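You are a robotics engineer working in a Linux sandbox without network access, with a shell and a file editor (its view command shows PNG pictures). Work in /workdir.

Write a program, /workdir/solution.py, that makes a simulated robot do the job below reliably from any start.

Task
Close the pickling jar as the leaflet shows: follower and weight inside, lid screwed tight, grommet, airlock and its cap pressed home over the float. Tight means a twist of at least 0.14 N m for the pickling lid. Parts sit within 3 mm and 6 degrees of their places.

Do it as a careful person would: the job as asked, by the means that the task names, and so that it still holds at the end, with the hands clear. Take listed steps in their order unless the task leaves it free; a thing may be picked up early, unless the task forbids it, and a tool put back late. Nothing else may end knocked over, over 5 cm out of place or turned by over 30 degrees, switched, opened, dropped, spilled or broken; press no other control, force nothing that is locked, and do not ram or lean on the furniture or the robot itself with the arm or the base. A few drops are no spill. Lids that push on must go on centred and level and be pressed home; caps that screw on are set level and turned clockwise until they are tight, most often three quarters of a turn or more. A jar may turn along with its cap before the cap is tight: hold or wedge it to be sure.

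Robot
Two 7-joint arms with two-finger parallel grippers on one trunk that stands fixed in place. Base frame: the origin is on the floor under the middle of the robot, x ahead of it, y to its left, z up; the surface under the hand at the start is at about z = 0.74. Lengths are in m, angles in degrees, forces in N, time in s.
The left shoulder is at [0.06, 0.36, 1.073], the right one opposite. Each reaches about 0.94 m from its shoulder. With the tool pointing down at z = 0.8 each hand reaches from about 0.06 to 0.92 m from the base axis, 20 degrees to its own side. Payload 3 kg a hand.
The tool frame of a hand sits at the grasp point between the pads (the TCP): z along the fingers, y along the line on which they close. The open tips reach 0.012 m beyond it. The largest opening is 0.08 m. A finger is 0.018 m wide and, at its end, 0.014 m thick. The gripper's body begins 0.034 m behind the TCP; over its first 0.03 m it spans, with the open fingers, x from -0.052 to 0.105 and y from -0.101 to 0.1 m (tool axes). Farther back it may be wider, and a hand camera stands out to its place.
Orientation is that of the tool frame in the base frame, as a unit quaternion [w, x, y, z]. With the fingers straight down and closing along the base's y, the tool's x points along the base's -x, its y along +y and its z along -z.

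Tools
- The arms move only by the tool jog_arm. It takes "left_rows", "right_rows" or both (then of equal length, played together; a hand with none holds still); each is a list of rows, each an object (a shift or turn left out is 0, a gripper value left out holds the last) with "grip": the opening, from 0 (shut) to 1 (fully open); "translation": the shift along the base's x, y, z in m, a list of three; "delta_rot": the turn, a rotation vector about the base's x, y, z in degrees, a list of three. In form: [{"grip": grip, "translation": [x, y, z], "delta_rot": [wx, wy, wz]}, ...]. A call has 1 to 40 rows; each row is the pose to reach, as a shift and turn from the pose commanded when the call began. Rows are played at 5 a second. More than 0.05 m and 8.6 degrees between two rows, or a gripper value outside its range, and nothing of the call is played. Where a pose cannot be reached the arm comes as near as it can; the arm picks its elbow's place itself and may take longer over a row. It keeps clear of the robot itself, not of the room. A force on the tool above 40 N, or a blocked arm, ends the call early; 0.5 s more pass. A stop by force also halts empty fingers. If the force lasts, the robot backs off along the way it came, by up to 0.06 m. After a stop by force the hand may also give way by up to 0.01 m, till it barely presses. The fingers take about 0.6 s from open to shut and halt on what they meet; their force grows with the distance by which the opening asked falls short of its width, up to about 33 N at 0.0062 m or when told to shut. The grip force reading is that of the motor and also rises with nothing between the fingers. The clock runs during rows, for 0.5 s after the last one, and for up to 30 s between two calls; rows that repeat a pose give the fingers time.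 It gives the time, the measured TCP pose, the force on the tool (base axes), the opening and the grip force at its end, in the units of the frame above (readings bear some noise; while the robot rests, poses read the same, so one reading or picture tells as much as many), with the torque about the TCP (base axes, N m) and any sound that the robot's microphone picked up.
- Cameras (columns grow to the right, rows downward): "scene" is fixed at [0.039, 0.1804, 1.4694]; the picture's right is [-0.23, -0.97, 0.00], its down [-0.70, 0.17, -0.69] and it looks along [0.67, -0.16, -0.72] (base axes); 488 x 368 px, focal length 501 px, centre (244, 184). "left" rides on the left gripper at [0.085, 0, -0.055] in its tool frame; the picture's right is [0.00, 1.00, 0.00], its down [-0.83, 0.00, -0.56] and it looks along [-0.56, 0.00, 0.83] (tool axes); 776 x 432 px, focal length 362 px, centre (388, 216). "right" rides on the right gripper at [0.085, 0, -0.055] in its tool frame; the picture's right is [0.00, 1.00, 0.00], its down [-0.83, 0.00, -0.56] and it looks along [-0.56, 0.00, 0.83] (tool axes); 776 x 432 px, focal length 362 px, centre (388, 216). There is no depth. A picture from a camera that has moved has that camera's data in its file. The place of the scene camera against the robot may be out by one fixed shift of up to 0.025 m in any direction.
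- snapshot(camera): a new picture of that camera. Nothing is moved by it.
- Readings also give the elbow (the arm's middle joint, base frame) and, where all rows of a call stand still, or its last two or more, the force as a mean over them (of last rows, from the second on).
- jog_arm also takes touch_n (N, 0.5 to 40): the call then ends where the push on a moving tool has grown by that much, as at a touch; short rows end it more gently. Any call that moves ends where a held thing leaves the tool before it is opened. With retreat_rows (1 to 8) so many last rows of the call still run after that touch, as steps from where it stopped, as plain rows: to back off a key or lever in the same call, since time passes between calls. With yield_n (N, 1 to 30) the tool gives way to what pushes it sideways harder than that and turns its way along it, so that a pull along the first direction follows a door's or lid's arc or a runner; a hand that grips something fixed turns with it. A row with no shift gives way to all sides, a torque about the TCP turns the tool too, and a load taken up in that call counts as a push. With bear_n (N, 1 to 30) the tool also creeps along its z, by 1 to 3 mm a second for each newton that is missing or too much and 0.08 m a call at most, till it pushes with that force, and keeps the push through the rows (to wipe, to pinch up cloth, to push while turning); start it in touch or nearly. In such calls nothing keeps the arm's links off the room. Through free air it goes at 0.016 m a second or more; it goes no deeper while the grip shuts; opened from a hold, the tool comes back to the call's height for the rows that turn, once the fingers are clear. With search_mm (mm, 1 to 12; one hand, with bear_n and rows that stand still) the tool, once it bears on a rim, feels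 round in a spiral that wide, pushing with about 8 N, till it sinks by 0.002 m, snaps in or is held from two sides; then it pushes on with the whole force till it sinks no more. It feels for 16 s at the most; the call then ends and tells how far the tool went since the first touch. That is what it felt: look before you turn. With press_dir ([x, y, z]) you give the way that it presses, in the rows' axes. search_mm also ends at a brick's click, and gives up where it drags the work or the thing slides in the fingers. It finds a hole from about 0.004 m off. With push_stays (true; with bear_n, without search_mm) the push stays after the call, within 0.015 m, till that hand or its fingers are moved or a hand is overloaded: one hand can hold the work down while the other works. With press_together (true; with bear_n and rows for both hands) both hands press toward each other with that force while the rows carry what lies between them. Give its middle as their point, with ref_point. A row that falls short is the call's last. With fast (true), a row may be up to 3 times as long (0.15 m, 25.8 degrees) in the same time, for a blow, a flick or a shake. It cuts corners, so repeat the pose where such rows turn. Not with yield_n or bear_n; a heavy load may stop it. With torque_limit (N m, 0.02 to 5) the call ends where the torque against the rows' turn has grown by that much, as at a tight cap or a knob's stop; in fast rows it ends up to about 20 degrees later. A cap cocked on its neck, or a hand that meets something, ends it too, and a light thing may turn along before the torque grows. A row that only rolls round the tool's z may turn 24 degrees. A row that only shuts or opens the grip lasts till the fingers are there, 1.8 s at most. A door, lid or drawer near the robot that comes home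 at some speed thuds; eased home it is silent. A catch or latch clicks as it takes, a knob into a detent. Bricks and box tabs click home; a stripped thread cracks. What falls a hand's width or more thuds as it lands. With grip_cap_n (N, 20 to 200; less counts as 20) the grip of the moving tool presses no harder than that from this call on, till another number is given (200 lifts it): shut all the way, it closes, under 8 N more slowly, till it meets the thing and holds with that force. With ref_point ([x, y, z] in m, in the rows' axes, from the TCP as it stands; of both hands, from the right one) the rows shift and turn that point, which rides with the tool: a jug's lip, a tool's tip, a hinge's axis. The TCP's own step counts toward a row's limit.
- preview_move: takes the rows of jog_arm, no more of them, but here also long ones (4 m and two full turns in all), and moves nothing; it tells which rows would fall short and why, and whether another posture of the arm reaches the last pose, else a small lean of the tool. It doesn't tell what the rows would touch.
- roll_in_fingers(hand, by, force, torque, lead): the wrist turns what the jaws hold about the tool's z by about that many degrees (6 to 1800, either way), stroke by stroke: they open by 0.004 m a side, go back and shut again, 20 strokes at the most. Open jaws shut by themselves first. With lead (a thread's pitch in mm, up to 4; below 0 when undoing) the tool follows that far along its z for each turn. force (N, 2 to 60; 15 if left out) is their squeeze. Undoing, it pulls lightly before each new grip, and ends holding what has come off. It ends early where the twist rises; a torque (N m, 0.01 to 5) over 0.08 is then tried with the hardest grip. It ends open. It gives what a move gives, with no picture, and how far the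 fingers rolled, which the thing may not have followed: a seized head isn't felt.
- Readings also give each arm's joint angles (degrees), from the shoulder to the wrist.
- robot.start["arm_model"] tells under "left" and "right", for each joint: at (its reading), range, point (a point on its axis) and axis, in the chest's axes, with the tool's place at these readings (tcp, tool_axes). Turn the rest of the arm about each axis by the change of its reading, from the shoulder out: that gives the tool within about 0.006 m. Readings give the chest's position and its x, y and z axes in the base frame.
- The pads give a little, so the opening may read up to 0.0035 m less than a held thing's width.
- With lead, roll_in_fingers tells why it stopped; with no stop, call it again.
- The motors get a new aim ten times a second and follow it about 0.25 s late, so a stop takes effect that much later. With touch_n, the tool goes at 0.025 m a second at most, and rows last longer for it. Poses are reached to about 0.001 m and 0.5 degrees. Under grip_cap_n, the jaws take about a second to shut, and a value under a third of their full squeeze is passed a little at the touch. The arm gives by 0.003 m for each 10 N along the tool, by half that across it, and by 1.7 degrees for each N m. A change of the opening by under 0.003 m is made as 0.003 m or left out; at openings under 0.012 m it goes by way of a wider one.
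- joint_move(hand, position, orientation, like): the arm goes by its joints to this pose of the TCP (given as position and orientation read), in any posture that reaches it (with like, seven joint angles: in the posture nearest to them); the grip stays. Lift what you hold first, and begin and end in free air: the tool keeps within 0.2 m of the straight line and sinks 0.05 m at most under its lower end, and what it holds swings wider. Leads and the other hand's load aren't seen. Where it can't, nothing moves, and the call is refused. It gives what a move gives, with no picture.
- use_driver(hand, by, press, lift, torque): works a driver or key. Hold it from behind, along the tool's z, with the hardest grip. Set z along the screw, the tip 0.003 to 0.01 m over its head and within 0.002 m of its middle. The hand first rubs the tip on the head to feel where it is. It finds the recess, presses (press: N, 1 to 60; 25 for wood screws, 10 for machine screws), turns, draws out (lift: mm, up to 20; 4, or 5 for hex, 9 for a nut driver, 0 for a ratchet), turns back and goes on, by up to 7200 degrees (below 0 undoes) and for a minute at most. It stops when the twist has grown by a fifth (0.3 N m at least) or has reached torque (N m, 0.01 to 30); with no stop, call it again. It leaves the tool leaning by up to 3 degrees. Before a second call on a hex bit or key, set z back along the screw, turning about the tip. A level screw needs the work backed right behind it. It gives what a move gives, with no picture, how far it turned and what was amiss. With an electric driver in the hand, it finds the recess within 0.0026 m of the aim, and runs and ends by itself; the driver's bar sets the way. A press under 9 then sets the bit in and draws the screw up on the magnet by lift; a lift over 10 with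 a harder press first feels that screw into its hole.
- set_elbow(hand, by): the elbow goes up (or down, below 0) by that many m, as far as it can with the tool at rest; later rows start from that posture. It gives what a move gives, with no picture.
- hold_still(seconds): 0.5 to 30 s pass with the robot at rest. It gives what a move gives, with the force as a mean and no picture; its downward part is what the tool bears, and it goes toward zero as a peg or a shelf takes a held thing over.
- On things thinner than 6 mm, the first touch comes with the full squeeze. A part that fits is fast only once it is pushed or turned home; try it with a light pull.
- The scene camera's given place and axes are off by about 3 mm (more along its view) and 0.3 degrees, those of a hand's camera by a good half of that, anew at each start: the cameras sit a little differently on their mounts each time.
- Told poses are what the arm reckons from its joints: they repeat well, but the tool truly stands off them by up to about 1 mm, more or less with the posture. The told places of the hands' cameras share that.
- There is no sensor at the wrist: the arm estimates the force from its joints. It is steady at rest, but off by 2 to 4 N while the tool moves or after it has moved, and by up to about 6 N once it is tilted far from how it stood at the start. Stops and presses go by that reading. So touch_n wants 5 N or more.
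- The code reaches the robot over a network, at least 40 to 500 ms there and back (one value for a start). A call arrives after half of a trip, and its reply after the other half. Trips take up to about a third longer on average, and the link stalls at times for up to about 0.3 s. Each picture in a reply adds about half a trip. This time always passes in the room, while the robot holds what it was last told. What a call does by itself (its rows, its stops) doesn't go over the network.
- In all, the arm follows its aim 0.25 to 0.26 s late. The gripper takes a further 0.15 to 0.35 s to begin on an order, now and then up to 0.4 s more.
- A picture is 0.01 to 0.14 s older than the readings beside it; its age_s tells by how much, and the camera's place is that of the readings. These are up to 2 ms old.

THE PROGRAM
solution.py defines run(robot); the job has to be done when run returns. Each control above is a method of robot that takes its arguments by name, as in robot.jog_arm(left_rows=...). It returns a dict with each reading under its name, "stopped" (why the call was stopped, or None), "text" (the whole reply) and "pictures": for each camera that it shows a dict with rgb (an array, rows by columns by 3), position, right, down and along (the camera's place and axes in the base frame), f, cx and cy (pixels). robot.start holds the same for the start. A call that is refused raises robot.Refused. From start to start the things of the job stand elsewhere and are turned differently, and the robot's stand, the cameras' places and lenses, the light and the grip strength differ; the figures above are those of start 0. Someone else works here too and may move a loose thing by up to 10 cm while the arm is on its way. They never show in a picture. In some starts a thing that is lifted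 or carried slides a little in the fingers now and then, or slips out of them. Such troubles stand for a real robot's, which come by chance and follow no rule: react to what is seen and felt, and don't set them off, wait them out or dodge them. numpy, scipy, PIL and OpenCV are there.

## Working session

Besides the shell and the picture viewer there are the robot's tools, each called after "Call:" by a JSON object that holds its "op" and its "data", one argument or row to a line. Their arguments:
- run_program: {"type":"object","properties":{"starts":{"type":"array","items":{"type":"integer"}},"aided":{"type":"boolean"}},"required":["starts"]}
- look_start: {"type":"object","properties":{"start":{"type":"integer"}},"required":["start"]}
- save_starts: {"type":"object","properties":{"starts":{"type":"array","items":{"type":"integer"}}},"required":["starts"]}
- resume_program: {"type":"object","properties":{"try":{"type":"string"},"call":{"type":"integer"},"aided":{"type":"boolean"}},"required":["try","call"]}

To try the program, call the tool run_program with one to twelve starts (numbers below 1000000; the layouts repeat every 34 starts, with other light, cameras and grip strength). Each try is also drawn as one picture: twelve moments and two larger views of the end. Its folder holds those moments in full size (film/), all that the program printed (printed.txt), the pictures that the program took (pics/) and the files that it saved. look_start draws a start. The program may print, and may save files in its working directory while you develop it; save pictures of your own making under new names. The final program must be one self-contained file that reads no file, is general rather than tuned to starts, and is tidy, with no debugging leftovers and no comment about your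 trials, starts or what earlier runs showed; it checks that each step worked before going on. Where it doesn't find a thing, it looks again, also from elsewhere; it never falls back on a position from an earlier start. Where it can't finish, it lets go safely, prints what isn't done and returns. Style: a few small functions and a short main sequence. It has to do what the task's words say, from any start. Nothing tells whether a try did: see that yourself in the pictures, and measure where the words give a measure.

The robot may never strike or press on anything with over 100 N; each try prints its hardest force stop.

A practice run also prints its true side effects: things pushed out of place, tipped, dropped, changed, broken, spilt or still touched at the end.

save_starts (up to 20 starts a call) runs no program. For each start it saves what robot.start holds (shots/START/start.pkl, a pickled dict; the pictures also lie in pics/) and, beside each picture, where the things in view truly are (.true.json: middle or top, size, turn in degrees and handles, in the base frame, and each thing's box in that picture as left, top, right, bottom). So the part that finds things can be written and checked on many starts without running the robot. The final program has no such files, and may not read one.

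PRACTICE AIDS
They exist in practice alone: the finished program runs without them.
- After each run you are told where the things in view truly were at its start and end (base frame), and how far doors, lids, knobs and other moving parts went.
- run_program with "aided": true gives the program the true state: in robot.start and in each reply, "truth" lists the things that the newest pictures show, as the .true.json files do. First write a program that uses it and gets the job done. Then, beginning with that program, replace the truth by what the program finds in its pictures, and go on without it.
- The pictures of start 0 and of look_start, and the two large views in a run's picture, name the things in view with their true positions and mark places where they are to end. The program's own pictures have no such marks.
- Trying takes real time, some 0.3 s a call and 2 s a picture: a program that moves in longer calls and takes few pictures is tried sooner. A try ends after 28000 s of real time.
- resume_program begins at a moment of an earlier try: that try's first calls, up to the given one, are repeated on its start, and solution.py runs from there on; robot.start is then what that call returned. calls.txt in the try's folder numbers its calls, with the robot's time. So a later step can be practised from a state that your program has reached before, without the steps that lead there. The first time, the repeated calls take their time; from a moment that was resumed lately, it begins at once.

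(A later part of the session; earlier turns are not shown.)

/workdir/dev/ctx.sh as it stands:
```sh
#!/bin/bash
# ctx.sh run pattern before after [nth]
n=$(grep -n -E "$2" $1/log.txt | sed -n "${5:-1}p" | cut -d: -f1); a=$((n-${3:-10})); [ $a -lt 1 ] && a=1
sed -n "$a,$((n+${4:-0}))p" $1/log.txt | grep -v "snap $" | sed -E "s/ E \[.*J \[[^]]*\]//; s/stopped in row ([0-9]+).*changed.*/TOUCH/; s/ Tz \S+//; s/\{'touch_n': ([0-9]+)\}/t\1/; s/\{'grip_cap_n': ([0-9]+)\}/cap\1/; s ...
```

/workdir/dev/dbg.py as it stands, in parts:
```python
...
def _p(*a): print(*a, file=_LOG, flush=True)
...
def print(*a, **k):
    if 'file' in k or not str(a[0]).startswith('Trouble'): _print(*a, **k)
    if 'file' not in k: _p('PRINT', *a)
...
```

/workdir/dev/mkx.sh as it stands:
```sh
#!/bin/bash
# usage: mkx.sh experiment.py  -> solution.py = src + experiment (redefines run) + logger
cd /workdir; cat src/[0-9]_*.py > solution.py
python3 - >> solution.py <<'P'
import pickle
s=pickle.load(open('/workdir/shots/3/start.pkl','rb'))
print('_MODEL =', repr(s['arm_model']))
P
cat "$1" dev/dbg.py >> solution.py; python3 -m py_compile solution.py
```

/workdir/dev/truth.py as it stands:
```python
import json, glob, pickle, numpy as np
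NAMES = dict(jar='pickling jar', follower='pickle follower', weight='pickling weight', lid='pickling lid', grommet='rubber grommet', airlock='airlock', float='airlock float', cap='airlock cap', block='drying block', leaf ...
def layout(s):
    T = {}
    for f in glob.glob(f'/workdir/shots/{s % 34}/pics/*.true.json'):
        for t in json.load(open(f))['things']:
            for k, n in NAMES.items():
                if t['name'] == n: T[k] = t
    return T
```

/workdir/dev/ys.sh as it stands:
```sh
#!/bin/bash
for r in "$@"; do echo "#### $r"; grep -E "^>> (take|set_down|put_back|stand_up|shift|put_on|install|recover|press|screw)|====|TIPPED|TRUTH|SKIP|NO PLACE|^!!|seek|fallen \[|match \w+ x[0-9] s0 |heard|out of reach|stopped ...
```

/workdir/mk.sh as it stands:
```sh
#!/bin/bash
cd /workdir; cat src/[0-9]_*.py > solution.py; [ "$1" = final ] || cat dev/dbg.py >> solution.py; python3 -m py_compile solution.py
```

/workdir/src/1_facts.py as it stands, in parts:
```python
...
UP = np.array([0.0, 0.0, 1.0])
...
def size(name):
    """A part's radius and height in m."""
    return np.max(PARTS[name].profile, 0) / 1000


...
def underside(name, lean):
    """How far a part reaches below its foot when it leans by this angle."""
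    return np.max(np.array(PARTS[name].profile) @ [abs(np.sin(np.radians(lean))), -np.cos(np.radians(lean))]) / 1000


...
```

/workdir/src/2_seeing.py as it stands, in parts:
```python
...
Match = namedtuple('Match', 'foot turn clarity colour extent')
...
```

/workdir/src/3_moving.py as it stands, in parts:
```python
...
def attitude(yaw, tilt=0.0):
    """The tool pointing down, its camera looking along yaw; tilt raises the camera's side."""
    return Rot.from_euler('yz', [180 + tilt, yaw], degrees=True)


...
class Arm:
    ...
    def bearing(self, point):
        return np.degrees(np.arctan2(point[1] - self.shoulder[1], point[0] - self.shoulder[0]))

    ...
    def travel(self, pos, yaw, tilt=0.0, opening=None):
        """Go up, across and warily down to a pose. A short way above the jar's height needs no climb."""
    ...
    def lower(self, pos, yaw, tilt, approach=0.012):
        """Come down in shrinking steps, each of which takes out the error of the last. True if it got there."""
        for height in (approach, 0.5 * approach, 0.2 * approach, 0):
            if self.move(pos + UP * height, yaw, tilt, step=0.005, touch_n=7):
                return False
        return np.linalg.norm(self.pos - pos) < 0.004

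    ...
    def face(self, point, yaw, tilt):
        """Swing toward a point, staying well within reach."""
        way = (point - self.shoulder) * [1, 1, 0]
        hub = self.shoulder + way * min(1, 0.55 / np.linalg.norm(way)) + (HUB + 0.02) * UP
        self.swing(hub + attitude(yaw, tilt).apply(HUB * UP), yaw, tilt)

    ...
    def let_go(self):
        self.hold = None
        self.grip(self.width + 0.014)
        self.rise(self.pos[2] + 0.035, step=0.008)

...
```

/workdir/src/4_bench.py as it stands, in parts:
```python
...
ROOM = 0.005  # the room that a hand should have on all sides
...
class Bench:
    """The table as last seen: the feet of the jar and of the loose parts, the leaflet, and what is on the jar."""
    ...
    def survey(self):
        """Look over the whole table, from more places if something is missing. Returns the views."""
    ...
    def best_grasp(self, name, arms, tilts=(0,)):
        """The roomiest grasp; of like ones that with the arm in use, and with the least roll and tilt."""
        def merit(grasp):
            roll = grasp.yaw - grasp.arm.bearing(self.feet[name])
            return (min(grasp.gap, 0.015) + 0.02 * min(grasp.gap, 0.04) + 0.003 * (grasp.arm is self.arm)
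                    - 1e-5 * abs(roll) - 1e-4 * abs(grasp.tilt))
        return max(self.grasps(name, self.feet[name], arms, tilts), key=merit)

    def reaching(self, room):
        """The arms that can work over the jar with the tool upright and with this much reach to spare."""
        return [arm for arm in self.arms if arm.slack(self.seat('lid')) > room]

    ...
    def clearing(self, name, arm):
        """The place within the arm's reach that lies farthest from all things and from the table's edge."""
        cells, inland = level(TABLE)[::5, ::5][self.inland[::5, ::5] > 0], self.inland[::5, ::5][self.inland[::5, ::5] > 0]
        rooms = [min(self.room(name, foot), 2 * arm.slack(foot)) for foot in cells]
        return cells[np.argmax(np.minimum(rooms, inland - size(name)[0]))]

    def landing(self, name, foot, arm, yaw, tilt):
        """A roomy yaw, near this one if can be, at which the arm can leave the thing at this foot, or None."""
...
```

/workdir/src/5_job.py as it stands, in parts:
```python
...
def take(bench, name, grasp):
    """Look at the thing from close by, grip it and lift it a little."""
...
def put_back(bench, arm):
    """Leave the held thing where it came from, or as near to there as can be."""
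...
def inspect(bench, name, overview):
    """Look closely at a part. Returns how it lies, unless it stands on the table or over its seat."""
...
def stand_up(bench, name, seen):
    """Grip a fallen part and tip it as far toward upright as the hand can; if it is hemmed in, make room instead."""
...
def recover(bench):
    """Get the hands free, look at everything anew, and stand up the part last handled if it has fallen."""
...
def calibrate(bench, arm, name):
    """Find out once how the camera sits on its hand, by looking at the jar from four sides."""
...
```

```bash
cd /workdir && cat > dev/x32.py <<'EOF'


def flipped(name, seen):
    return seen._replace(foot=seen.foot + seen.turn.apply(UP * size(name)[1]), turn=seen.turn * Rot.from_euler('y', 180, degrees=True))


def run(robot):
    """Experiment: turn a part over or lay it down with the program's own moves, then have it set right."""
    bench = Bench(robot)
    recover(bench)
    for arm in bench.reaching(ROOM): calibrate(bench, arm, 'follower')
    k = int(round(robot.start['truth'][0]['centre'][0] * 1000))
    for name, passes in [(('lid', 'cap', 'float')[k % 3], 2), (('follower', 'weight', 'grommet')[k // 3 % 3], 1)]:
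        try:
            _p('==== CASE', name, passes)
            if name in ('follower', 'grommet'):
                grasp = bench.best_grasp(name, bench.arms, (-20, -12, 0))
                take(bench, name, grasp)
                grasp.arm.hold = grasp.arm.hold._replace(tilt=grasp.tilt + 85, origin=bench.clearing(name, grasp.arm))
                h = grasp.arm.hold; real = h._replace(tilt=grasp.tilt)
                foot = h.origin; arm = grasp.arm
                yaw = bench.landing(name, foot + 0.01 * UP, arm, arm.bearing(foot) + arm.sideways, 55)
                if yaw is None: arm.hold = real; put_back(bench, arm); _p('SKIP'); continue
                arm.hold = real
                pos = foot + UP * (underside(name, real.tilt - 55) + 0.002) - attitude(yaw, 55).apply(real.offset)
                arm.face(foot, yaw, 55); arm.travel(pos + 0.03 * UP, yaw, 55); arm.lower(pos, yaw, 55); arm.let_go()
            else:
                stand_up(bench, name, flipped(name, Match(bench.feet.pop(name), Rot.identity(), 1, 1, 1)))
            if passes == 2:
                seen = inspect(bench, name, bench.survey())
                if seen and abs(seen.turn.apply(UP)[2]) < 0.5: stand_up(bench, name, flipped(name, seen))
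            _p('==== TIPPED')
            bench.handled = name
            recover(bench)
            _p('==== RESULT', name, _T.get(name))
        except Trouble as t:
            _p('==== FAILED', name, t, _T.get(name))
            try:
                recover(bench); _p('==== RESULT', name, _T.get(name))
            except Trouble: break
EOF
dev/mkx.sh dev/x32.py; python3 - <<'EOF'
import sys; sys.path.insert(0,'/workdir/dev')
import json,glob,re
from truth import layout
for n in range(34):
    L=layout(n); j=L['jar']['centre'] if isinstance(L,dict) and 'jar' in L else None
    if j is None: print(type(L), L if n==0 else ''); break
    k=round(j[0]*1000); print(n,('lid','cap','float')[k%3],('follower','weight','grommet')[k//3%3],end=' | ')
EOF
```

```text
0 cap follower | 1 float weight | 2 lid follower | 3 float follower | 4 lid weight | 5 lid grommet | 6 cap weight | 7 cap grommet | 8 cap grommet | 9 lid grommet | 10 lid grommet | 11 lid weight | 12 lid follower | 13 cap grommet | 14 float grommet | 15 float weight | 16 lid grommet | 17 lid follower | 18 cap weight | 19 lid follower | 20 cap grommet | 21 float follower | 22 lid weight | 23 cap weight | 24 float follower | 25 lid follower | 26 lid weight | 27 float weight | 28 cap follower | 29 cap weight | 30 float follower | 31 lid follower | 32 cap weight | 33 float grommet | 
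```

Call:
{"op": "run_program", "data": {
  "starts": [2,4,5,31,0,6,7,20,1,3,14,21],
  "aided": true
}}

```text
start 2: the program ran to its end; ended at 431 s after 167 calls; force stops 0; side effects: none; picture: runs/048_start2/film.png
truly, at the start (base frame, m): pickling jar middle [0.567, 0.052, 0.81], turned -50.0 degrees; pickle follower middle [0.579, 0.193, 0.755], turned -114.0 degrees; pickling weight middle [0.794, 0.053, 0.749], turned -122.0 degrees; airlock float middle [0.425, -0.018, 0.755], turned 121.0 degrees; pickling lid middle [0.688, 0.12, 0.751], turned -109.0 degrees; rubber grommet middle [0.799, 0.223, 0.749], turned 53.0 degrees; airlock middle [0.446, 0.052, 0.777], turned 163.0 degrees; airlock cap middle [0.479, 0.218, 0.746], turned -165.0 degrees; pickling jar leaflet middle [0.639, -0.216, 0.873], turned 164.0 degrees; drying block middle [0.446, 0.052, 0.75], turned 163.0 degrees
truly, at the end (base frame, m): pickling jar middle [0.567, 0.052, 0.81], turned -50.0 degrees; pickle follower middle [0.608, 0.185, 0.755], turned 20.0 degrees; pickling weight middle [0.794, 0.053, 0.749], turned -122.0 degrees; airlock float middle [0.425, -0.018, 0.755], turned 121.0 degrees; pickling lid middle [0.764, 0.17, 0.751], turned -113.0 degrees; rubber grommet middle [0.799, 0.223, 0.749], turned 53.0 degrees; airlock middle [0.446, 0.052, 0.777], turned 163.0 degrees; airlock cap middle [0.479, 0.218, 0.746], turned -165.0 degrees; drying block middle [0.446, 0.052, 0.75], turned 163.0 degrees; pickling jar leaflet middle [0.639, -0.216, 0.873], turned 164.0 degrees

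start 4: the program crashed; ended at 1246 s after 450 calls; force stops 0; side effects: pj lid on the floor; picture: runs/048_start4/film.png
truly, at the start (base frame, m): pickling jar middle [0.624, -0.118, 0.81], turned -159.0 degrees; pickle follower middle [0.802, 0.013, 0.755], turned 24.0 degrees; pickling weight middle [0.471, 0.002, 0.749], turned -87.0 degrees; airlock float middle [0.701, -0.005, 0.755], turned 147.0 degrees; pickling lid middle [0.575, 0.02, 0.751], turned 54.0 degrees; rubber grommet middle [0.409, -0.058, 0.749], turned 46.0 degrees; airlock middle [0.506, -0.079, 0.777], turned -156.0 degrees; airlock cap middle [0.452, 0.092, 0.746], turned -37.0 degrees; pickling jar leaflet middle [0.688, -0.369, 0.873], turned -172.0 degrees; drying block middle [0.506, -0.079, 0.75], turned -156.0 degrees
truly, at the end (base frame, m): 
CRASH TypeError('cannot unpack non-iterable NoneType object')

start 5: the program ran to its end; ended at 415 s after 176 calls; force stops 0; side effects: none; picture: runs/048_start5/film.png
truly, at the start (base frame, m): pickling jar middle [0.555, -0.202, 0.81], turned -120.0 degrees; pickle follower middle [0.482, -0.065, 0.755], turned -101.0 degrees; pickling weight middle [0.725, -0.183, 0.749], turned -85.0 degrees; airlock float middle [0.542, -0.023, 0.755], turned -121.0 degrees; pickling lid middle [0.379, 0.049, 0.751], turned 121.0 degrees; rubber grommet middle [0.61, -0.095, 0.749], turned -141.0 degrees; airlock middle [0.432, -0.183, 0.777], turned 156.0 degrees; airlock cap middle [0.299, -0.122, 0.746], turned 63.0 degrees; pickling jar leaflet middle [0.513, -0.435, 0.873], turned -178.0 degrees; drying block middle [0.432, -0.183, 0.75], turned 156.0 degrees
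truly, at the end (base frame, m): pickling jar middle [0.555, -0.202, 0.81], turned -120.0 degrees; pickle follower middle [0.482, -0.065, 0.755], turned -101.0 degrees; pickling weight middle [0.725, -0.183, 0.749], turned -85.0 degrees; airlock float middle [0.542, -0.023, 0.755], turned -121.0 degrees; pickling lid middle [0.708, -0.009, 0.771], turned 113.0 degrees; rubber grommet middle [0.61, -0.095, 0.749], turned -141.0 degrees; airlock middle [0.432, -0.183, 0.777], turned 156.0 degrees; airlock cap middle [0.299, -0.122, 0.746], turned 63.0 degrees; drying block middle [0.432, -0.183, 0.75], turned 156.0 degrees

start 31: the program ran to its end; ended at 195 s after 82 calls; force stops 0; side effects: pj lid is still touched; picture: runs/048_start31/film.png
truly, at the start (base frame, m): pickling jar middle [0.468, -0.047, 0.81], turned -26.0 degrees; pickle follower middle [0.843, -0.197, 0.755], turned 7.0 degrees; pickling weight middle [0.531, -0.157, 0.749], turned 35.0 degrees; airlock float middle [0.625, -0.126, 0.755], turned 128.0 degrees; pickling lid middle [0.778, -0.043, 0.751], turned -29.0 degrees; rubber grommet middle [0.695, -0.178, 0.749], turned 6.0 degrees; airlock middle [0.623, -0.055, 0.777], turned 161.0 degrees; airlock cap middle [0.411, -0.196, 0.746], turned -111.0 degrees; pickling jar leaflet middle [0.641, -0.412, 0.873], turned -174.0 degrees; drying block middle [0.623, -0.055, 0.75], turned 161.0 degrees
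truly, at the end (base frame, m): pickling jar middle [0.468, -0.047, 0.81], turned -26.0 degrees; pickle follower middle [0.843, -0.197, 0.755], turned 7.0 degrees; pickling weight middle [0.531, -0.157, 0.749], turned 35.0 degrees; airlock float middle [0.625, -0.126, 0.755], turned 128.0 degrees; pickling lid middle [0.761, 0.005, 0.987], turned -121.0 degrees; rubber grommet middle [0.695, -0.178, 0.749], turned 6.0 degrees; airlock middle [0.623, -0.055, 0.777], turned 161.0 degrees; airlock cap middle [0.411, -0.196, 0.746], turned -111.0 degrees; drying block middle [0.623, -0.055, 0.75], turned 161.0 degrees

start 0: the program ran to its end; ended at 669 s after 268 calls; force stops 0; side effects: none; picture: runs/048_start0/film.png
truly, at the start (base frame, m): pickling jar middle [0.406, 0.051, 0.81], turned 76.0 degrees; pickle follower middle [0.862, -0.045, 0.755], turned 150.0 degrees; pickling weight middle [0.674, -0.09, 0.749], turned 67.0 degrees; airlock float middle [0.612, -0.1, 0.755], turned 87.0 degrees; pickling lid middle [0.571, -0.025, 0.751], turned 78.0 degrees; rubber grommet middle [0.714, -0.03, 0.749], turned 114.0 degrees; airlock middle [0.456, -0.107, 0.777], turned 148.0 degrees; airlock cap middle [0.583, 0.069, 0.746], turned -121.0 degrees; pickling jar leaflet middle [0.636, -0.288, 0.873], turned -179.0 degrees; drying block middle [0.456, -0.107, 0.75], turned 148.0 degrees
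truly, at the end (base frame, m): pickling jar middle [0.406, 0.051, 0.81], turned 76.0 degrees; pickle follower middle [0.862, -0.045, 0.755], turned 150.0 degrees; pickling weight middle [0.674, -0.09, 0.749], turned 67.0 degrees; airlock float middle [0.612, -0.1, 0.755], turned 87.0 degrees; pickling lid middle [0.571, -0.025, 0.751], turned 78.0 degrees; rubber grommet middle [0.714, -0.03, 0.749], turned 114.0 degrees; airlock middle [0.456, -0.107, 0.777], turned 148.0 degrees; airlock cap middle [0.636, 0.084, 0.761], turned -142.0 degrees; pickling jar leaflet middle [0.636, -0.288, 0.873], turned -179.0 degrees; drying block middle [0.456, -0.107, 0.75], turned 148.0 degrees

start 6: the program ran to its end; ended at 164 s after 77 calls; force stops 0; side effects: pj cap is still touched; picture: runs/048_start6/film.png
truly, at the start (base frame, m): pickling jar middle [0.319, -0.02, 0.81], turned -7.0 degrees; pickle follower middle [0.636, -0.039, 0.755], turned -78.0 degrees; pickling weight middle [0.783, -0.185, 0.749], turned 40.0 degrees; airlock float middle [0.682, -0.233, 0.755], turned 106.0 degrees; pickling lid middle [0.53, -0.166, 0.751], turned 66.0 degrees; rubber grommet middle [0.528, -0.086, 0.749], turned -116.0 degrees; airlock middle [0.445, -0.054, 0.777], turned -174.0 degrees; airlock cap middle [0.56, 0.01, 0.746], turned -48.0 degrees; pickling jar leaflet middle [0.519, -0.413, 0.873], turned 173.0 degrees; drying block middle [0.445, -0.054, 0.75], turned -174.0 degrees
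truly, at the end (base frame, m): pickling jar middle [0.319, -0.02, 0.81], turned -7.0 degrees; pickle follower middle [0.636, -0.039, 0.755], turned -78.0 degrees; pickling weight middle [0.783, -0.185, 0.749], turned 40.0 degrees; airlock float middle [0.682, -0.233, 0.755], turned 106.0 degrees; pickling lid middle [0.53, -0.166, 0.751], turned 66.0 degrees; rubber grommet middle [0.528, -0.086, 0.749], turned -116.0 degrees; airlock middle [0.445, -0.054, 0.777], turned -174.0 degrees; airlock cap middle [0.369, -0.166, 1.021], turned -68.0 degrees; drying block middle [0.445, -0.054, 0.75], turned -174.0 degrees; pickling jar leaflet middle [0.519, -0.413, 0.873], turned 173.0 degrees

start 7: the program ran to its end; ended at 621 s after 250 calls; force stops 0; side effects: none; picture: runs/048_start7/film.png
truly, at the start (base frame, m): pickling jar middle [0.52, 0.155, 0.81], turned -144.0 degrees; pickle follower middle [0.454, -0.11, 0.755], turned -134.0 degrees; pickling weight middle [0.706, -0.021, 0.749], turned -45.0 degrees; airlock float middle [0.574, -0.064, 0.755], turned 65.0 degrees; pickling lid middle [0.712, 0.088, 0.751], turned 30.0 degrees; rubber grommet middle [0.389, 0.076, 0.749], turned 146.0 degrees; airlock middle [0.509, 0.024, 0.777], turned -170.0 degrees; airlock cap middle [0.307, 0.115, 0.746], turned -8.0 degrees; pickling jar leaflet middle [0.492, -0.271, 0.873], turned 179.0 degrees
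truly, at the end (base frame, m): pickling jar middle [0.52, 0.155, 0.81], turned -144.0 degrees; pickle follower middle [0.454, -0.11, 0.755], turned -134.0 degrees; pickling weight middle [0.706, -0.021, 0.749], turned -45.0 degrees; airlock float middle [0.574, -0.064, 0.755], turned 65.0 degrees; pickling lid middle [0.712, 0.088, 0.751], turned 30.0 degrees; rubber grommet middle [0.354, 0.128, 0.75], turned 160.0 degrees; airlock middle [0.509, 0.024, 0.777], turned -170.0 degrees; airlock cap middle [0.363, -0.035, 0.746], turned -83.0 degrees; drying block middle [0.509, 0.024, 0.75], turned -170.0 degrees; pickling jar leaflet middle [0.492, -0.271, 0.873], turned 179.0 degrees

start 20: the program ran to its end; ended at 3010 s after 1195 calls; force stops 0; side effects: none; picture: runs/048_start20/film.png
truly, at the start (base frame, m): pickling jar middle [0.628, 0.055, 0.81], turned 70.0 degrees; pickle follower middle [0.532, 0.19, 0.755], turned -88.0 degrees; pickling weight middle [0.865, 0.048, 0.749], turned -87.0 degrees; airlock float middle [0.544, -0.033, 0.755], turned -136.0 degrees; pickling lid middle [0.765, 0.025, 0.751], turned -145.0 degrees; rubber grommet middle [0.461, 0.204, 0.749], turned -21.0 degrees; airlock middle [0.489, 0.065, 0.777], turned 151.0 degrees; airlock cap middle [0.4, 0.044, 0.746], turned -128.0 degrees; pickling jar leaflet middle [0.603, -0.27, 0.873], turned 178.0 degrees; drying block middle [0.489, 0.065, 0.75], turned 151.0 degrees
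truly, at the end (base frame, m): pickling jar middle [0.628, 0.055, 0.81], turned 70.0 degrees; pickle follower middle [0.532, 0.19, 0.755], turned -88.0 degrees; pickling weight middle [0.865, 0.048, 0.749], turned -87.0 degrees; airlock float middle [0.544, -0.033, 0.755], turned -136.0 degrees; pickling lid middle [0.765, 0.025, 0.751], turned -145.0 degrees; rubber grommet middle [0.461, 0.204, 0.749], turned -21.0 degrees; airlock middle [0.489, 0.065, 0.777], turned 151.0 degrees; airlock cap middle [0.409, -0.046, 0.761], turned -59.0 degrees; drying block middle [0.489, 0.065, 0.75], turned 151.0 degrees; pickling jar leaflet middle [0.603, -0.27, 0.873], turned 178.0 degrees

start 1: the program ran to its end; ended at 587 s after 234 calls; force stops 0; side effects: none; picture: runs/048_start1/film.png
truly, at the start (base frame, m): pickling jar middle [0.626, -0.103, 0.81], turned 179.0 degrees; pickle follower middle [0.692, 0.026, 0.755], turned -126.0 degrees; pickling weight middle [0.761, -0.144, 0.749], turned -145.0 degrees; airlock float middle [0.536, 0.013, 0.755], turned 77.0 degrees; pickling lid middle [0.79, 0.02, 0.751], turned -125.0 degrees; rubber grommet middle [0.48, -0.019, 0.749], turned 6.0 degrees; airlock middle [0.484, -0.136, 0.777], turned -176.0 degrees; airlock cap middle [0.393, -0.058, 0.746], turned 66.0 degrees; pickling jar leaflet middle [0.645, -0.384, 0.873], turned -173.0 degrees; drying block middle [0.484, -0.136, 0.75], turned -176.0 degrees
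truly, at the end (base frame, m): pickling jar middle [0.626, -0.103, 0.81], turned 179.0 degrees; pickle follower middle [0.692, 0.026, 0.755], turned -126.0 degrees; pickling weight middle [0.739, -0.136, 0.749], turned 22.0 degrees; airlock float middle [0.597, 0.019, 0.755], turned 76.0 degrees; pickling lid middle [0.79, 0.02, 0.751], turned -125.0 degrees; rubber grommet middle [0.48, -0.019, 0.749], turned 6.0 degrees; airlock middle [0.484, -0.136, 0.777], turned -176.0 degrees; airlock cap middle [0.393, -0.058, 0.746], turned 66.0 degrees; pickling jar leaflet middle [0.645, -0.394, 0.873], turned -175.0 degrees; drying block middle [0.484, -0.136, 0.75], turned -176.0 degrees

start 3: the program ran to its end; ended at 818 s after 317 calls; force stops 0; side effects: none; picture: runs/048_start3/film.png
truly, at the start (base frame, m): pickling jar middle [0.641, 0.03, 0.81], turned -138.0 degrees; pickle follower middle [0.494, 0.02, 0.755], turned -140.0 degrees; pickling weight middle [0.361, 0.055, 0.749], turned -77.0 degrees; airlock float middle [0.644, -0.061, 0.755], turned -52.0 degrees; pickling lid middle [0.842, 0.063, 0.751], turned -98.0 degrees; rubber grommet middle [0.699, 0.119, 0.749], turned 172.0 degrees; airlock middle [0.437, -0.088, 0.777], turned -176.0 degrees; airlock cap middle [0.344, -0.016, 0.746], turned 33.0 degrees; pickling jar leaflet middle [0.627, -0.297, 0.873], turned -175.0 degrees; drying block middle [0.437, -0.088, 0.75], turned -176.0 degrees
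truly, at the end (base frame, m): pickling jar middle [0.641, 0.03, 0.81], turned -138.0 degrees; pickle follower middle [0.504, 0.069, 0.755], turned 37.0 degrees; pickling weight middle [0.361, 0.055, 0.749], turned -77.0 degrees; airlock float middle [0.737, -0.035, 0.755], turned -3.0 degrees; pickling lid middle [0.842, 0.063, 0.751], turned -98.0 degrees; rubber grommet middle [0.699, 0.119, 0.749], turned 172.0 degrees; airlock middle [0.437, -0.088, 0.777], turned -176.0 degrees; airlock cap middle [0.344, -0.016, 0.746], turned 33.0 degrees; drying block middle [0.437, -0.088, 0.75], turned -176.0 degrees; pickling jar leaflet middle [0.628, -0.303, 0.873], turned -177.0 degrees

start 14: the program ran to its end; ended at 766 s after 295 calls; force stops 0; side effects: none; picture: runs/048_start14/film.png
truly, at the start (base frame, m): pickling jar middle [0.449, 0.049, 0.81], turned 173.0 degrees; pickle follower middle [0.725, -0.044, 0.755], turned -89.0 degrees; pickling weight middle [0.705, 0.092, 0.749], turned 171.0 degrees; airlock float middle [0.783, 0.099, 0.755], turned -83.0 degrees; pickling lid middle [0.622, 0.093, 0.751], turned 49.0 degrees; rubber grommet middle [0.351, 0.05, 0.749], turned 61.0 degrees; airlock middle [0.445, -0.092, 0.777], turned -164.0 degrees; airlock cap middle [0.6, -0.019, 0.746], turned -120.0 degrees; pickling jar leaflet middle [0.57, -0.291, 0.873], turned -174.0 degrees; drying block middle [0.445, -0.092, 0.75], turned -164.0 degrees
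truly, at the end (base frame, m): pickling jar middle [0.449, 0.049, 0.81], turned 173.0 degrees; pickle follower middle [0.725, -0.044, 0.755], turned -89.0 degrees; pickling weight middle [0.705, 0.092, 0.749], turned 171.0 degrees; airlock float middle [0.708, 0.163, 0.755], turned -80.0 degrees; pickling lid middle [0.622, 0.093, 0.751], turned 49.0 degrees; rubber grommet middle [0.57, -0.11, 0.749], turned -86.0 degrees; airlock middle [0.445, -0.092, 0.777], turned -164.0 degrees; airlock cap middle [0.6, -0.019, 0.746], turned -120.0 degrees; drying block middle [0.445, -0.092, 0.75], turned -164.0 degrees; pickling jar leaflet middle [0.57, -0.291, 0.873], turned -174.0 degrees

start 21: the program ran to its end; ended at 542 s after 229 calls; force stops 0; side effects: none; picture: runs/048_start21/film.png
truly, at the start (base frame, m): pickling jar middle [0.704, 0.127, 0.81], turned -20.0 degrees; pickle follower middle [0.473, -0.124, 0.755], turned -174.0 degrees; pickling weight middle [0.495, 0.093, 0.749], turned 97.0 degrees; airlock float middle [0.408, 0.137, 0.755], turned -123.0 degrees; pickling lid middle [0.702, 0.012, 0.751], turned 27.0 degrees; rubber grommet middle [0.358, 0.051, 0.749], turned -70.0 degrees; airlock middle [0.465, -0.04, 0.777], turned 150.0 degrees; airlock cap middle [0.301, 0.16, 0.746], turned 4.0 degrees; pickling jar leaflet middle [0.492, -0.284, 0.873], turned 178.0 degrees
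truly, at the end (base frame, m): pickling jar middle [0.704, 0.127, 0.81], turned -20.0 degrees; pickle follower middle [0.599, -0.088, 0.755], turned 45.0 degrees; pickling weight middle [0.495, 0.093, 0.749], turned 97.0 degrees; airlock float middle [0.313, -0.065, 0.755], turned 34.0 degrees; pickling lid middle [0.702, 0.012, 0.751], turned 27.0 degrees; rubber grommet middle [0.358, 0.051, 0.749], turned -70.0 degrees; airlock middle [0.465, -0.04, 0.777], turned 150.0 degrees; airlock cap middle [0.301, 0.16, 0.746], turned 4.0 degrees; drying block middle [0.465, -0.04, 0.75], turned 150.0 degrees; pickling jar leaflet middle [0.492, -0.284, 0.873], turned 178.0 degrees
```

```bash
cd /workdir; ./mk.sh; for s in 2 4 5 31 0 6; do dev/ys.sh runs/048_start$s | grep -vE "^>> (recover|set_down|put_back)| seek " | sed -E 's/ STOP the force.*/ touch/; s/\{.name.: .[a-z ]+., .centre.: //' | cut -c1-125 | head -40; done
```

```text
#### runs/048_start2
==== CASE lid 2
>> stand_up lid
!! TROUBLE stand_up the fingers missed the lid
==== FAILED lid the fingers missed the lid [0.764, 0.17, 0.751] tilt 0
 fallen [0. 0. 1.]
 match lid x4 s0 [0.764 0.1702 0.7403] clar 0.99 col 0.87 | truth err [-0. 0.2 0.3] tilt 0
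==== RESULT lid [0.764, 0.17, 0.751] tilt 0
==== CASE follower 1
>> take follower gap 45 left yaw -63 tilt 0
==== TIPPED
 fallen [0. 0. 1.]
 match follower x4 s0 [0.6077 0.1849 0.7407] clar 1.26 col 0.89 | truth err [-0.3 -0.1 0.7] tilt 0
==== RESULT follower [0.608, 0.185, 0.755] tilt 0
#### runs/048_start4
==== CASE lid 2
>> stand_up lid
#68 137.4 l [0.5998, 0.0402, 0.7809] yaw 167.3 tilt 69.6,-0.0 touch
 fallen [-0.97 0.26 0. ]
 match lid x4 s0 [0.6206 0.046 0.7721] clar 0.48 col 0.84 | truth err [-0.1 0.9 1.1] tilt 90
>> stand_up lid
==== TIPPED
 fallen [ 0. 0. -1.]
 match lid x4 s0 [0.6017 0.0411 0.7623] clar 1.03 col 0.79 | truth err [ 1.7 1.1 -2.8] tilt 170
>> stand_up lid
#209 541.0 l [0.6029, 0.0395, 0.7799] yaw 167.5 tilt 70.7,-0.2 touch
 fallen [ 0. 0. -1.]
 match lid x4 s0 [0.6533 0.0367 0.7622] clar 1.07 col 0.80 | truth err [-0.7 0.7 0.2] tilt 180
>> stand_up lid
#274 732.1 l [0.6026, 0.0391, 0.7823] yaw 167.5 tilt 72.9,0.1 touch
 fallen [ 0. 0. -1.]
 match lid x4 s0 [0.65 0.0304 0.7623] clar 1.09 col 0.81 | truth err [0. 0.4 0.2] tilt 180
>> stand_up lid
#339 919.8 l [0.6037, 0.0392, 0.7776] yaw 167.1 tilt 68.8,0.1 touch
 fallen [ 0. 0. -1.]
 match lid x4 s0 [0.6478 0.0262 0.7622] clar 1.05 col 0.81 | truth err [-0.2 0.2 0.2] tilt 180
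>> stand_up lid
#393 1079.9 l [0.645, 0.0322, 0.9384] yaw -74.5 tilt -25.0,0.1 heard: thud stopped in row 7 (left hand): the held thing left 
!! TROUBLE set_down the lid slipped out of the fingers
==== FAILED lid the lid slipped out of the fingers [0.631, 0.011, 0.754] tilt 174
 fallen [ 0. 0. -1.]
 match lid x4 s0 [0.6286 0.0104 0.7622] clar 1.07 col 0.81 | truth err [-0.4 0.4 0.2] tilt 180
>> stand_up lid
#449 1241.1 l [0.6392, 0.078, 1.112] yaw -81.3 tilt -12.0,0.5 heard: thud stopped (left hand): the held thing left the tool; 
#450 1245.7 l [0.7234, 0.0377, 1.2305] yaw 167.5 tilt 70.1,0.2 heard: thud, thud
 recover(bench); _p('==== RESULT', name, _T.get(name))
#### runs/048_start5
==== CASE lid 2
>> stand_up lid
#69 135.8 l [0.705, -0.0207, 0.777] yaw -156.5 tilt 65.3,-0.1 touch
 fallen [-0.97 -0.26 0. ]
 match lid x4 s0 [ 0.7189 -0.0048 0.7726] clar 0.34 col 0.78 | truth err [0.2 1.3 1.6] tilt 90
!! TROUBLE inspect the lid is not to be found
==== FAILED lid the lid is not to be found [0.708, -0.009, 0.771] tilt 90
 fallen [-0.97 -0.26 0. ]
 match lid x4 s0 [ 0.7187 -0.005 0.7726] clar 0.34 col 0.79 | truth err [0. 1.1 1.6] tilt 90
!! TROUBLE inspect the lid is not to be found
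#### runs/048_start31
==== CASE lid 2
>> stand_up lid
#62 150.4 l [0.7547, 0.007, 0.9922] yaw 143.9 tilt 70.5,0.2 OUT OF REACH
!! TROUBLE set_down the left hand did not get to its place
==== FAILED lid the left hand did not get to its place [0.76, 0.004, 0.986] tilt 95
#79 194.4 l [0.755, 0.0077, 0.9927] yaw 144.2 tilt 70.1,0.2 OUT OF REACH
!! TROUBLE set_down the left hand did not get to its place
#### runs/048_start0
==== CASE cap 2
>> stand_up cap
 fallen [ 0. 0. -1.]
 match cap x4 s0 [0.6487 0.0643 0.7527] clar 1.46 col 0.90 | truth err [-0.3 0.3 0.5] tilt 180
==== TIPPED
 fallen [ 0. 0. -1.]
 match cap x4 s0 [0.6487 0.0644 0.7526] clar 1.51 col 0.90 | truth err [-0.3 0.4 0.3] tilt 180
>> stand_up cap
 fallen [0. 1. 0.]
 match cap x4 s0 [ 0.5299 -0.2228 0.7815] clar 0.52 col 0.52 | truth err [-106.1 -300.5 20.5] tilt 90
>> stand_up cap
!! TROUBLE stand_up no hand can get at the cap
==== FAILED cap no hand can get at the cap [0.636, 0.084, 0.761] tilt 90
 fallen [0.26 0.97 0. ]
 match cap x4 s0 [ 0.5287 -0.2219 0.7795] clar 0.54 col 0.49 | truth err [-105.7 -299.8 18.5] tilt 90
>> stand_up cap
!! TROUBLE stand_up no hand can get at the cap
#### runs/048_start6
==== CASE cap 2
>> stand_up cap
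#60 131.6 l [0.361, -0.1678, 1.0348] yaw -159.8 tilt 61.0,0.0 OUT OF REACH
#61 132.6 l [0.3609, -0.1678, 1.0348] yaw -159.7 tilt 61.0,0.1 OUT OF REACH
!! TROUBLE set_down the left hand did not get to its place
==== FAILED cap the left hand did not get to its place [0.37, -0.164, 1.023] tilt 90
#76 162.5 l [0.3592, -0.1691, 1.0334] yaw -159.6 tilt 61.0,0.1 OUT OF REACH
#77 163.4 l [0.3597, -0.1687, 1.0333] yaw -159.6 tilt 61.0,0.0 OUT OF REACH
!! TROUBLE set_down the left hand did not get to its place
```

```bash
cd /workdir && for s in 7 20 1 3 14 21; do dev/ys.sh runs/048_start$s | grep -vE "^>> (recover|set_down|put_back|stand_up)| seek " | sed -E 's/ STOP the force.*/ touch/; s/\{.name.: .[a-z ]+., .centre.: //; s/\[ ?0\.[0-9]+ +-?0\.[0-9]+ +0\.[0-9]+ *\] clar/clar/' | cut -c1-110 | head -24; done
```

```text
#### runs/048_start7
==== CASE cap 2
#68 140.1 l [0.3562, -0.0382, 0.77] yaw -143.0 tilt 61.4,0.0 touch
 fallen [0.71 0.71 0. ]
 match cap x4 s0 clar 0.43 col 0.53 | truth err [-1.4 0.4 1.6] tilt 90
#135 299.4 l [0.3571, -0.0376, 0.7575] yaw -142.9 tilt 51.5,-0.2 touch
==== TIPPED
 fallen [0. 0. 1.]
 match cap x4 s0 clar 1.40 col 0.89 | truth err [ 0.7 -0.2 0.4] tilt 0
==== RESULT cap [0.363, -0.035, 0.746] tilt 0
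==== CASE grommet 1
>> take grommet gap 41 left yaw -5 tilt 0
!! TROUBLE take the grommet is not where it was
==== FAILED grommet the grommet is not where it was [0.354, 0.128, 0.75] tilt 54
 fallen [-0.4 0.7 0.59]
 match grommet x4 s0 clar 0.97 col 0.88 | truth err [-0.6 0.3 1.4] tilt 54
!! TROUBLE set_down the grommet is no longer in the fingers
#### runs/048_start20
==== CASE cap 2
#68 138.3 l [0.4014, -0.052, 0.7699] yaw -148.9 tilt 61.7,0.0 touch
 fallen [-0.87 -0.5 0. ]
 match cap x4 s0 clar 0.81 col 0.53 | truth err [-0.4 0.6 -1.2] tilt 90
==== TIPPED
 fallen [ 0. 0. -1.]
 match cap x4 s0 clar 1.42 col 0.90 | truth err [ 0.1 -0.3 0.2] tilt 180
#202 466.6 l [0.4018, -0.0517, 0.7685] yaw -149.3 tilt 60.9,0.2 touch
 fallen [-0.87 -0.5 0. ]
 match cap x4 s0 clar 0.80 col 0.58 | truth err [-0.7 0.1 -1.5] tilt 90
 fallen [ 0. 0. -1.]
 match cap x4 s0 clar 1.43 col 0.91 | truth err [-0.5 -0.4 0.4] tilt 180
#334 811.5 l [0.4008, -0.0524, 0.7688] yaw -148.9 tilt 61.2,0.2 touch
 fallen [-0.87 -0.5 0. ]
 match cap x4 s0 clar 0.73 col 0.60 | truth err [-0.8 0.8 -1.4] tilt 90
 fallen [ 0. 0. -1.]
 match cap x4 s0 clar 1.41 col 0.90 | truth err [-0.5 -0.4 0.2] tilt 180
 fallen [-0.87 -0.5 0. ]
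 match cap x4 s0 clar 0.81 col 0.59 | truth err [-1.3 0.6 -0.8] tilt 90
 fallen [ 0. 0. -1.]
 match cap x4 s0 clar 1.40 col 0.90 | truth err [-0.7 -0.7 0.2] tilt 180
#598 1498.4 l [0.4008, -0.0529, 0.7687] yaw -148.8 tilt 60.8,0.3 touch
 fallen [-0.87 -0.5 0. ]
#### runs/048_start1
==== CASE float 2
!! TROUBLE stand_up the fingers missed the float
==== FAILED float the fingers missed the float [0.597, 0.019, 0.755] tilt 0
 fallen [0. 0. 1.]
 match float x4 s0 clar 1.51 col 0.84 | truth err [0.4 0.4 0.1] tilt 0
==== RESULT float [0.597, 0.019, 0.755] tilt 0
==== CASE weight 1
#119 279.9 r [0.7351, -0.1095, 0.7785] yaw -60.9 tilt 62.6,0.2 STOP the arm was blocked; the comma
==== TIPPED
 fallen [-0.5 0.87 0. ]
 match weight x4 s0 clar 0.85 col 0.61 | truth err [-0.7 1.7 -0.3] tilt 90
#189 482.2 r [0.7331, -0.1211, 0.7689] yaw -61.9 tilt 60.1,-0.3 touch
 fallen [0. 0. 1.]
 match weight x4 s0 clar 1.41 col 0.71 | truth err [-1.2 1.2 0.1] tilt 180
==== RESULT weight [0.739, -0.136, 0.749] tilt 180
#### runs/048_start3
==== CASE float 2
#68 151.5 l [0.6124, -0.0913, 0.7595] yaw -166.1 tilt 51.5,-0.3 touch
 fallen [-0.97 -0.26 0. ]
 match float x4 s0 clar 1.21 col 0.90 | truth err [-0.1 0.1 0.1] tilt 90
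==== TIPPED
 fallen [-0.87 -0.5 0. ]
 match float x4 s0 clar 1.05 col 0.90 | truth err [-0. -0.4 0.7] tilt 90
 fallen [0. 0. 1.]
 match float x4 s0 clar 1.62 col 0.86 | truth err [-0.3 -0.5 -0. ] tilt 0
==== RESULT float [0.737, -0.035, 0.755] tilt 0
==== CASE follower 1
>> take follower gap 47 right yaw 23 tilt 0
==== TIPPED
 fallen [0. 0. 1.]
 match follower x4 s0 clar 1.37 col 0.86 | truth err [-0.2 -0.4 0.4] tilt 0
==== RESULT follower [0.504, 0.069, 0.755] tilt 0
#### runs/048_start14
==== CASE float 2
!! TROUBLE stand_up the fingers missed the float
==== FAILED float the fingers missed the float [0.708, 0.163, 0.755] tilt 0
 fallen [0. 0. 1.]
 match float x4 s0 clar 1.62 col 0.84 | truth err [ 0.7 -0.5 0.3] tilt 0
==== RESULT float [0.708, 0.163, 0.755] tilt 0
==== CASE grommet 1
>> take grommet gap 18 left yaw -47 tilt -20
==== TIPPED
 fallen [0.87 0.5 0. ]
 match grommet x4 s0 clar 0.81 col 0.86 | truth err [ 0.7 -0.1 -0.2] tilt 90
#184 466.2 l [0.5721, -0.1086, 0.9626] yaw 29.5 tilt 50.5,-0.0 heard: thud stopped in row 4 (left hand): the h
!! TROUBLE set_down the grommet slipped out of the fingers
==== FAILED grommet the grommet slipped out of the fingers [0.643, -0.17, 0.772] tilt 109
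 fallen [0.4 0.7 0.59]
 match grommet x4 s0 clar 1.21 col 0.85 | truth err [-0.4 0.4 0.5] tilt 54
 fallen [0. 0. 1.]
 match grommet x4 s0 clar 1.53 col 0.87 | truth err [-0.3 0.7 0.2] tilt 0
==== RESULT grommet [0.57, -0.11, 0.749] tilt 0
#### runs/048_start21
==== CASE float 2
#51 103.2 l [0.3275, -0.0603, 0.76] yaw -158.1 tilt 52.5,-0.0 touch
 fallen [0.97 0.26 0. ]
 match float x4 s0 clar 0.95 col 0.87 | truth err [ 0.8 0.9 -0.2] tilt 90
#116 269.9 l [0.3079, -0.0681, 0.7642] yaw -157.7 tilt 57.1,0.0 touch
==== TIPPED
 fallen [0. 0. 1.]
 match float x4 s0 clar 1.50 col 0.77 | truth err [0.1 0.5 0.3] tilt 0
==== RESULT float [0.313, -0.065, 0.755] tilt 0
==== CASE follower 1
>> take follower gap 19 left yaw -122 tilt 0
==== TIPPED
 fallen [0. 0. 1.]
 match follower x4 s0 clar 1.24 col 0.86 | truth err [ 0.2 -0.7 0.3] tilt 0
==== RESULT follower [0.599, -0.088, 0.755] tilt 0
```

```bash
cd /workdir && W=250 dev/ctx.sh runs/048_start4 "^#209 " 22 4; grep -E "^#(5[89]|6[0-2]) " runs/048_start31/log.txt runs/048_start6/log.txt | cut -c1-330 | sed -E 's/F \[.*E \[/E [/'
```

```text
#190 496.1 l [0.449, 0.0747, 1.1126] yaw -174.7 tilt -24.9,0.0 F [-2.6, -0.6, -0.1] w 0.0801 g 0.0 SWING
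#191 498.1 l [0.609, 0.0421, 1.0304] yaw -174.6 tilt -25.0,-0.0 F [-3.3, 0.1, -0.9] w 0.0801 g 0.2 
#192 507.6 l [0.6083, 0.0416, 0.8069] yaw -174.2 tilt -25.1,0.0 F [-2.6, -0.6, -0.9] w 0.0801 g 0.1 t15
#193 509.8 l [0.6098, 0.0427, 0.7692] yaw -174.2 tilt -25.1,0.0 F [-2.3, -0.9, -0.7] w 0.0801 g 0.0 t7
#194 510.8 l [0.6095, 0.0413, 0.7626] yaw -174.7 tilt -25.1,-0.0 F [-2.9, -1.9, 0.4] w 0.0801 g 0.0 t7
#195 511.6 l [0.6089, 0.0416, 0.7597] yaw -174.7 tilt -25.1,-0.0 F [-1.4, -1.4, 0.4] w 0.0801 g 0.0 t7
#196 512.4 l [0.6084, 0.0419, 0.7568] yaw -174.2 tilt -25.1,0.0 F [-1.7, -1.2, 0.3] w 0.0801 g 0.2 t7
#197 514.3 l [0.6085, 0.0419, 0.7569] yaw -174.2 tilt -24.8,0.1 F [-2.6, -0.9, 0.3] w 0.0608 g 35.9 cap200
>> put_back
>> set_down
#198 517.3 l [0.6087, 0.0413, 1.0299] yaw -174.2 tilt -24.9,-0.1 F [-2.7, -1.5, 0.3] w 0.0608 g 36.4 
#199 518.5 l [0.5566, 0.0719, 1.094] yaw -174.1 tilt -24.9,-0.0 F [-1.7, -0.1, -1.2] w 0.0608 g 35.7 
#200 521.9 l [0.7221, 0.0373, 1.2255] yaw 167.2 tilt 68.8,0.0 F [2.5, -0.2, -1.7] w 0.0605 g 34.4 SWING
#201 524.1 l [0.6035, 0.0388, 1.0301] yaw 167.6 tilt 69.0,-0.0 F [2.3, -0.9, 0.2] w 0.0605 g 34.4 
#202 533.2 l [0.6055, 0.0388, 0.818] yaw 167.1 tilt 69.0,0.1 F [0.7, -1.1, 0.0] w 0.0602 g 34.4 t15
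 match lid x1 s6 [0.6018 0.0388 0.8093] d [-1.2 1. 1. ] lean 6.4 clar 0.72 col 0.96 | err [-0.6 -0.7 1.3] tilt 80
>> feel_in
#205 537.0 l [0.6032, 0.0402, 0.7929] yaw 167.5 tilt 70.7,-0.1 F [2.2, -1.3, -0.3] w 0.0602 g 34.0 t7
#206 538.0 l [0.6032, 0.0404, 0.788] yaw 167.0 tilt 70.6,-0.2 F [0.5, -0.3, -0.2] w 0.0602 g 33.9 t7
#207 538.8 l [0.6043, 0.0402, 0.7837] yaw 167.5 tilt 70.4,0.2 F [2.4, -0.5, -1.8] w 0.0602 g 34.2 t7
#208 539.6 l [0.6034, 0.0405, 0.7815] yaw 167.5 tilt 70.4,0.2 F [3.1, -0.5, -1.4] w 0.0602 g 33.9 t7
#209 541.0 l [0.6029, 0.0395, 0.7799] yaw 167.5 tilt 70.7,-0.2 F [1.1, 0.2, -1.3] w 0.0602 g 33.9 t6 TOUCH
#210 542.4 l [0.6033, 0.0405, 0.7797] yaw 167.0 tilt 70.6,-0.2 F [1.1, -0.2, -0.7] w 0.0742 g 0.1 cap200
#211 544.0 l [0.6034, 0.0404, 0.8148] yaw 167.0 tilt 70.6,-0.2 F [2.0, -0.3, -2.4] w 0.0742 g 0.1 
#212 546.2 l [0.603, 0.0399, 1.0301] yaw 167.1 tilt 70.3,0.2 F [2.0, -0.8, -1.7] w 0.0742 g 0.1 
#213 547.6 l [0.603, 0.04, 1.0302] yaw 167.0 tilt 70.4,0.3 F [1.9, -0.5, -1.3] w 0.0801 g 0.0 cap200
runs/048_start31/log.txt:#58 137.4 l [0.7768, -0.0365, 1.0299] yaw -74.0 tilt -25.0,-0.1 E [0.31, 0.22, 1.23] J [31, 46, -8, 61, 29, 59, -60] 
runs/048_start31/log.txt:#59 138.9 l [0.7244, -0.0085, 1.0924] yaw -74.0 tilt -24.8,-0.1 E [0.26, 0.25, 1.31] J [34, 30, -12, 79, 29, 58, -62] 
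runs/048_start31/log.txt:#60 145.2 l [0.7088, -0.0025, 1.231] yaw 143.9 tilt 70.3,-0.2 E [0.22, 0.33, 1.36] J [-4, 17, 32, 108, -31, -13, -162] 
runs/048_start31/log.txt:#61 147.7 l [0.753, 0.0068, 1.0298] yaw 144.1 tilt 70.3,-0.2 E [0.31, 0.29, 1.27] J [13, 39, 11, 104, -20, -32, -174] 
runs/048_start31/log.txt:#62 150.4 l [0.7547, 0.007, 0.9922] yaw 143.9 tilt 70.5,0.2 E [0.34, 0.33, 1.23] J [-5, 49, 39, 105, -3, -33, -209] {'touch_n': 15} left hand out of reach, approached as far as the arm can: row 3 (row 3: joint 6, 7 at its end (1 is at the shoulder); short by 0
runs/048_start6/log.txt:#58 125.8 l [0.5217, 0.0462, 1.0936] yaw -178.2 tilt -24.7,0.1 E [0.2, 0.28, 1.36] J [32, 14, -2, 94, 13, 93, -151] 
runs/048_start6/log.txt:#59 129.1 l [0.5003, -0.0558, 1.2002] yaw -159.2 tilt 60.9,-0.1 E [0.1, 0.29, 1.39] J [44, 0, 14, 112, -66, 70, -75] SWING
runs/048_start6/log.txt:#60 131.6 l [0.361, -0.1678, 1.0348] yaw -159.8 tilt 61.0,0.0 E [0.13, 0.2, 1.35] J [56, 19, 22, 109, -68, 82, -52]  left hand out of reach, approached as far as the arm can: row 9 (row 9: the arm would meet the other arm; short by 0.007 m and 0.0 degrees)
runs/048_start6/log.txt:#61 132.6 l [0.3609, -0.1678, 1.0348] yaw -159.7 tilt 61.0,0.1 E [0.13, 0.2, 1.35] J [56, 19, 22, 109, -68, 82, -52] {'touch_n': 15} left hand out of reach, approached as far as the arm can: row 1 (row 1: the arm would meet the other arm; short by 0.019 m and 0
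runs/048_start6/log.txt:#62 133.9 l [0.3316, -0.1153, 1.098] yaw -159.7 tilt 60.9,-0.1 E [0.09, 0.26, 1.38] J [54, 4, 24, 119, -62, 82, -56] 
```

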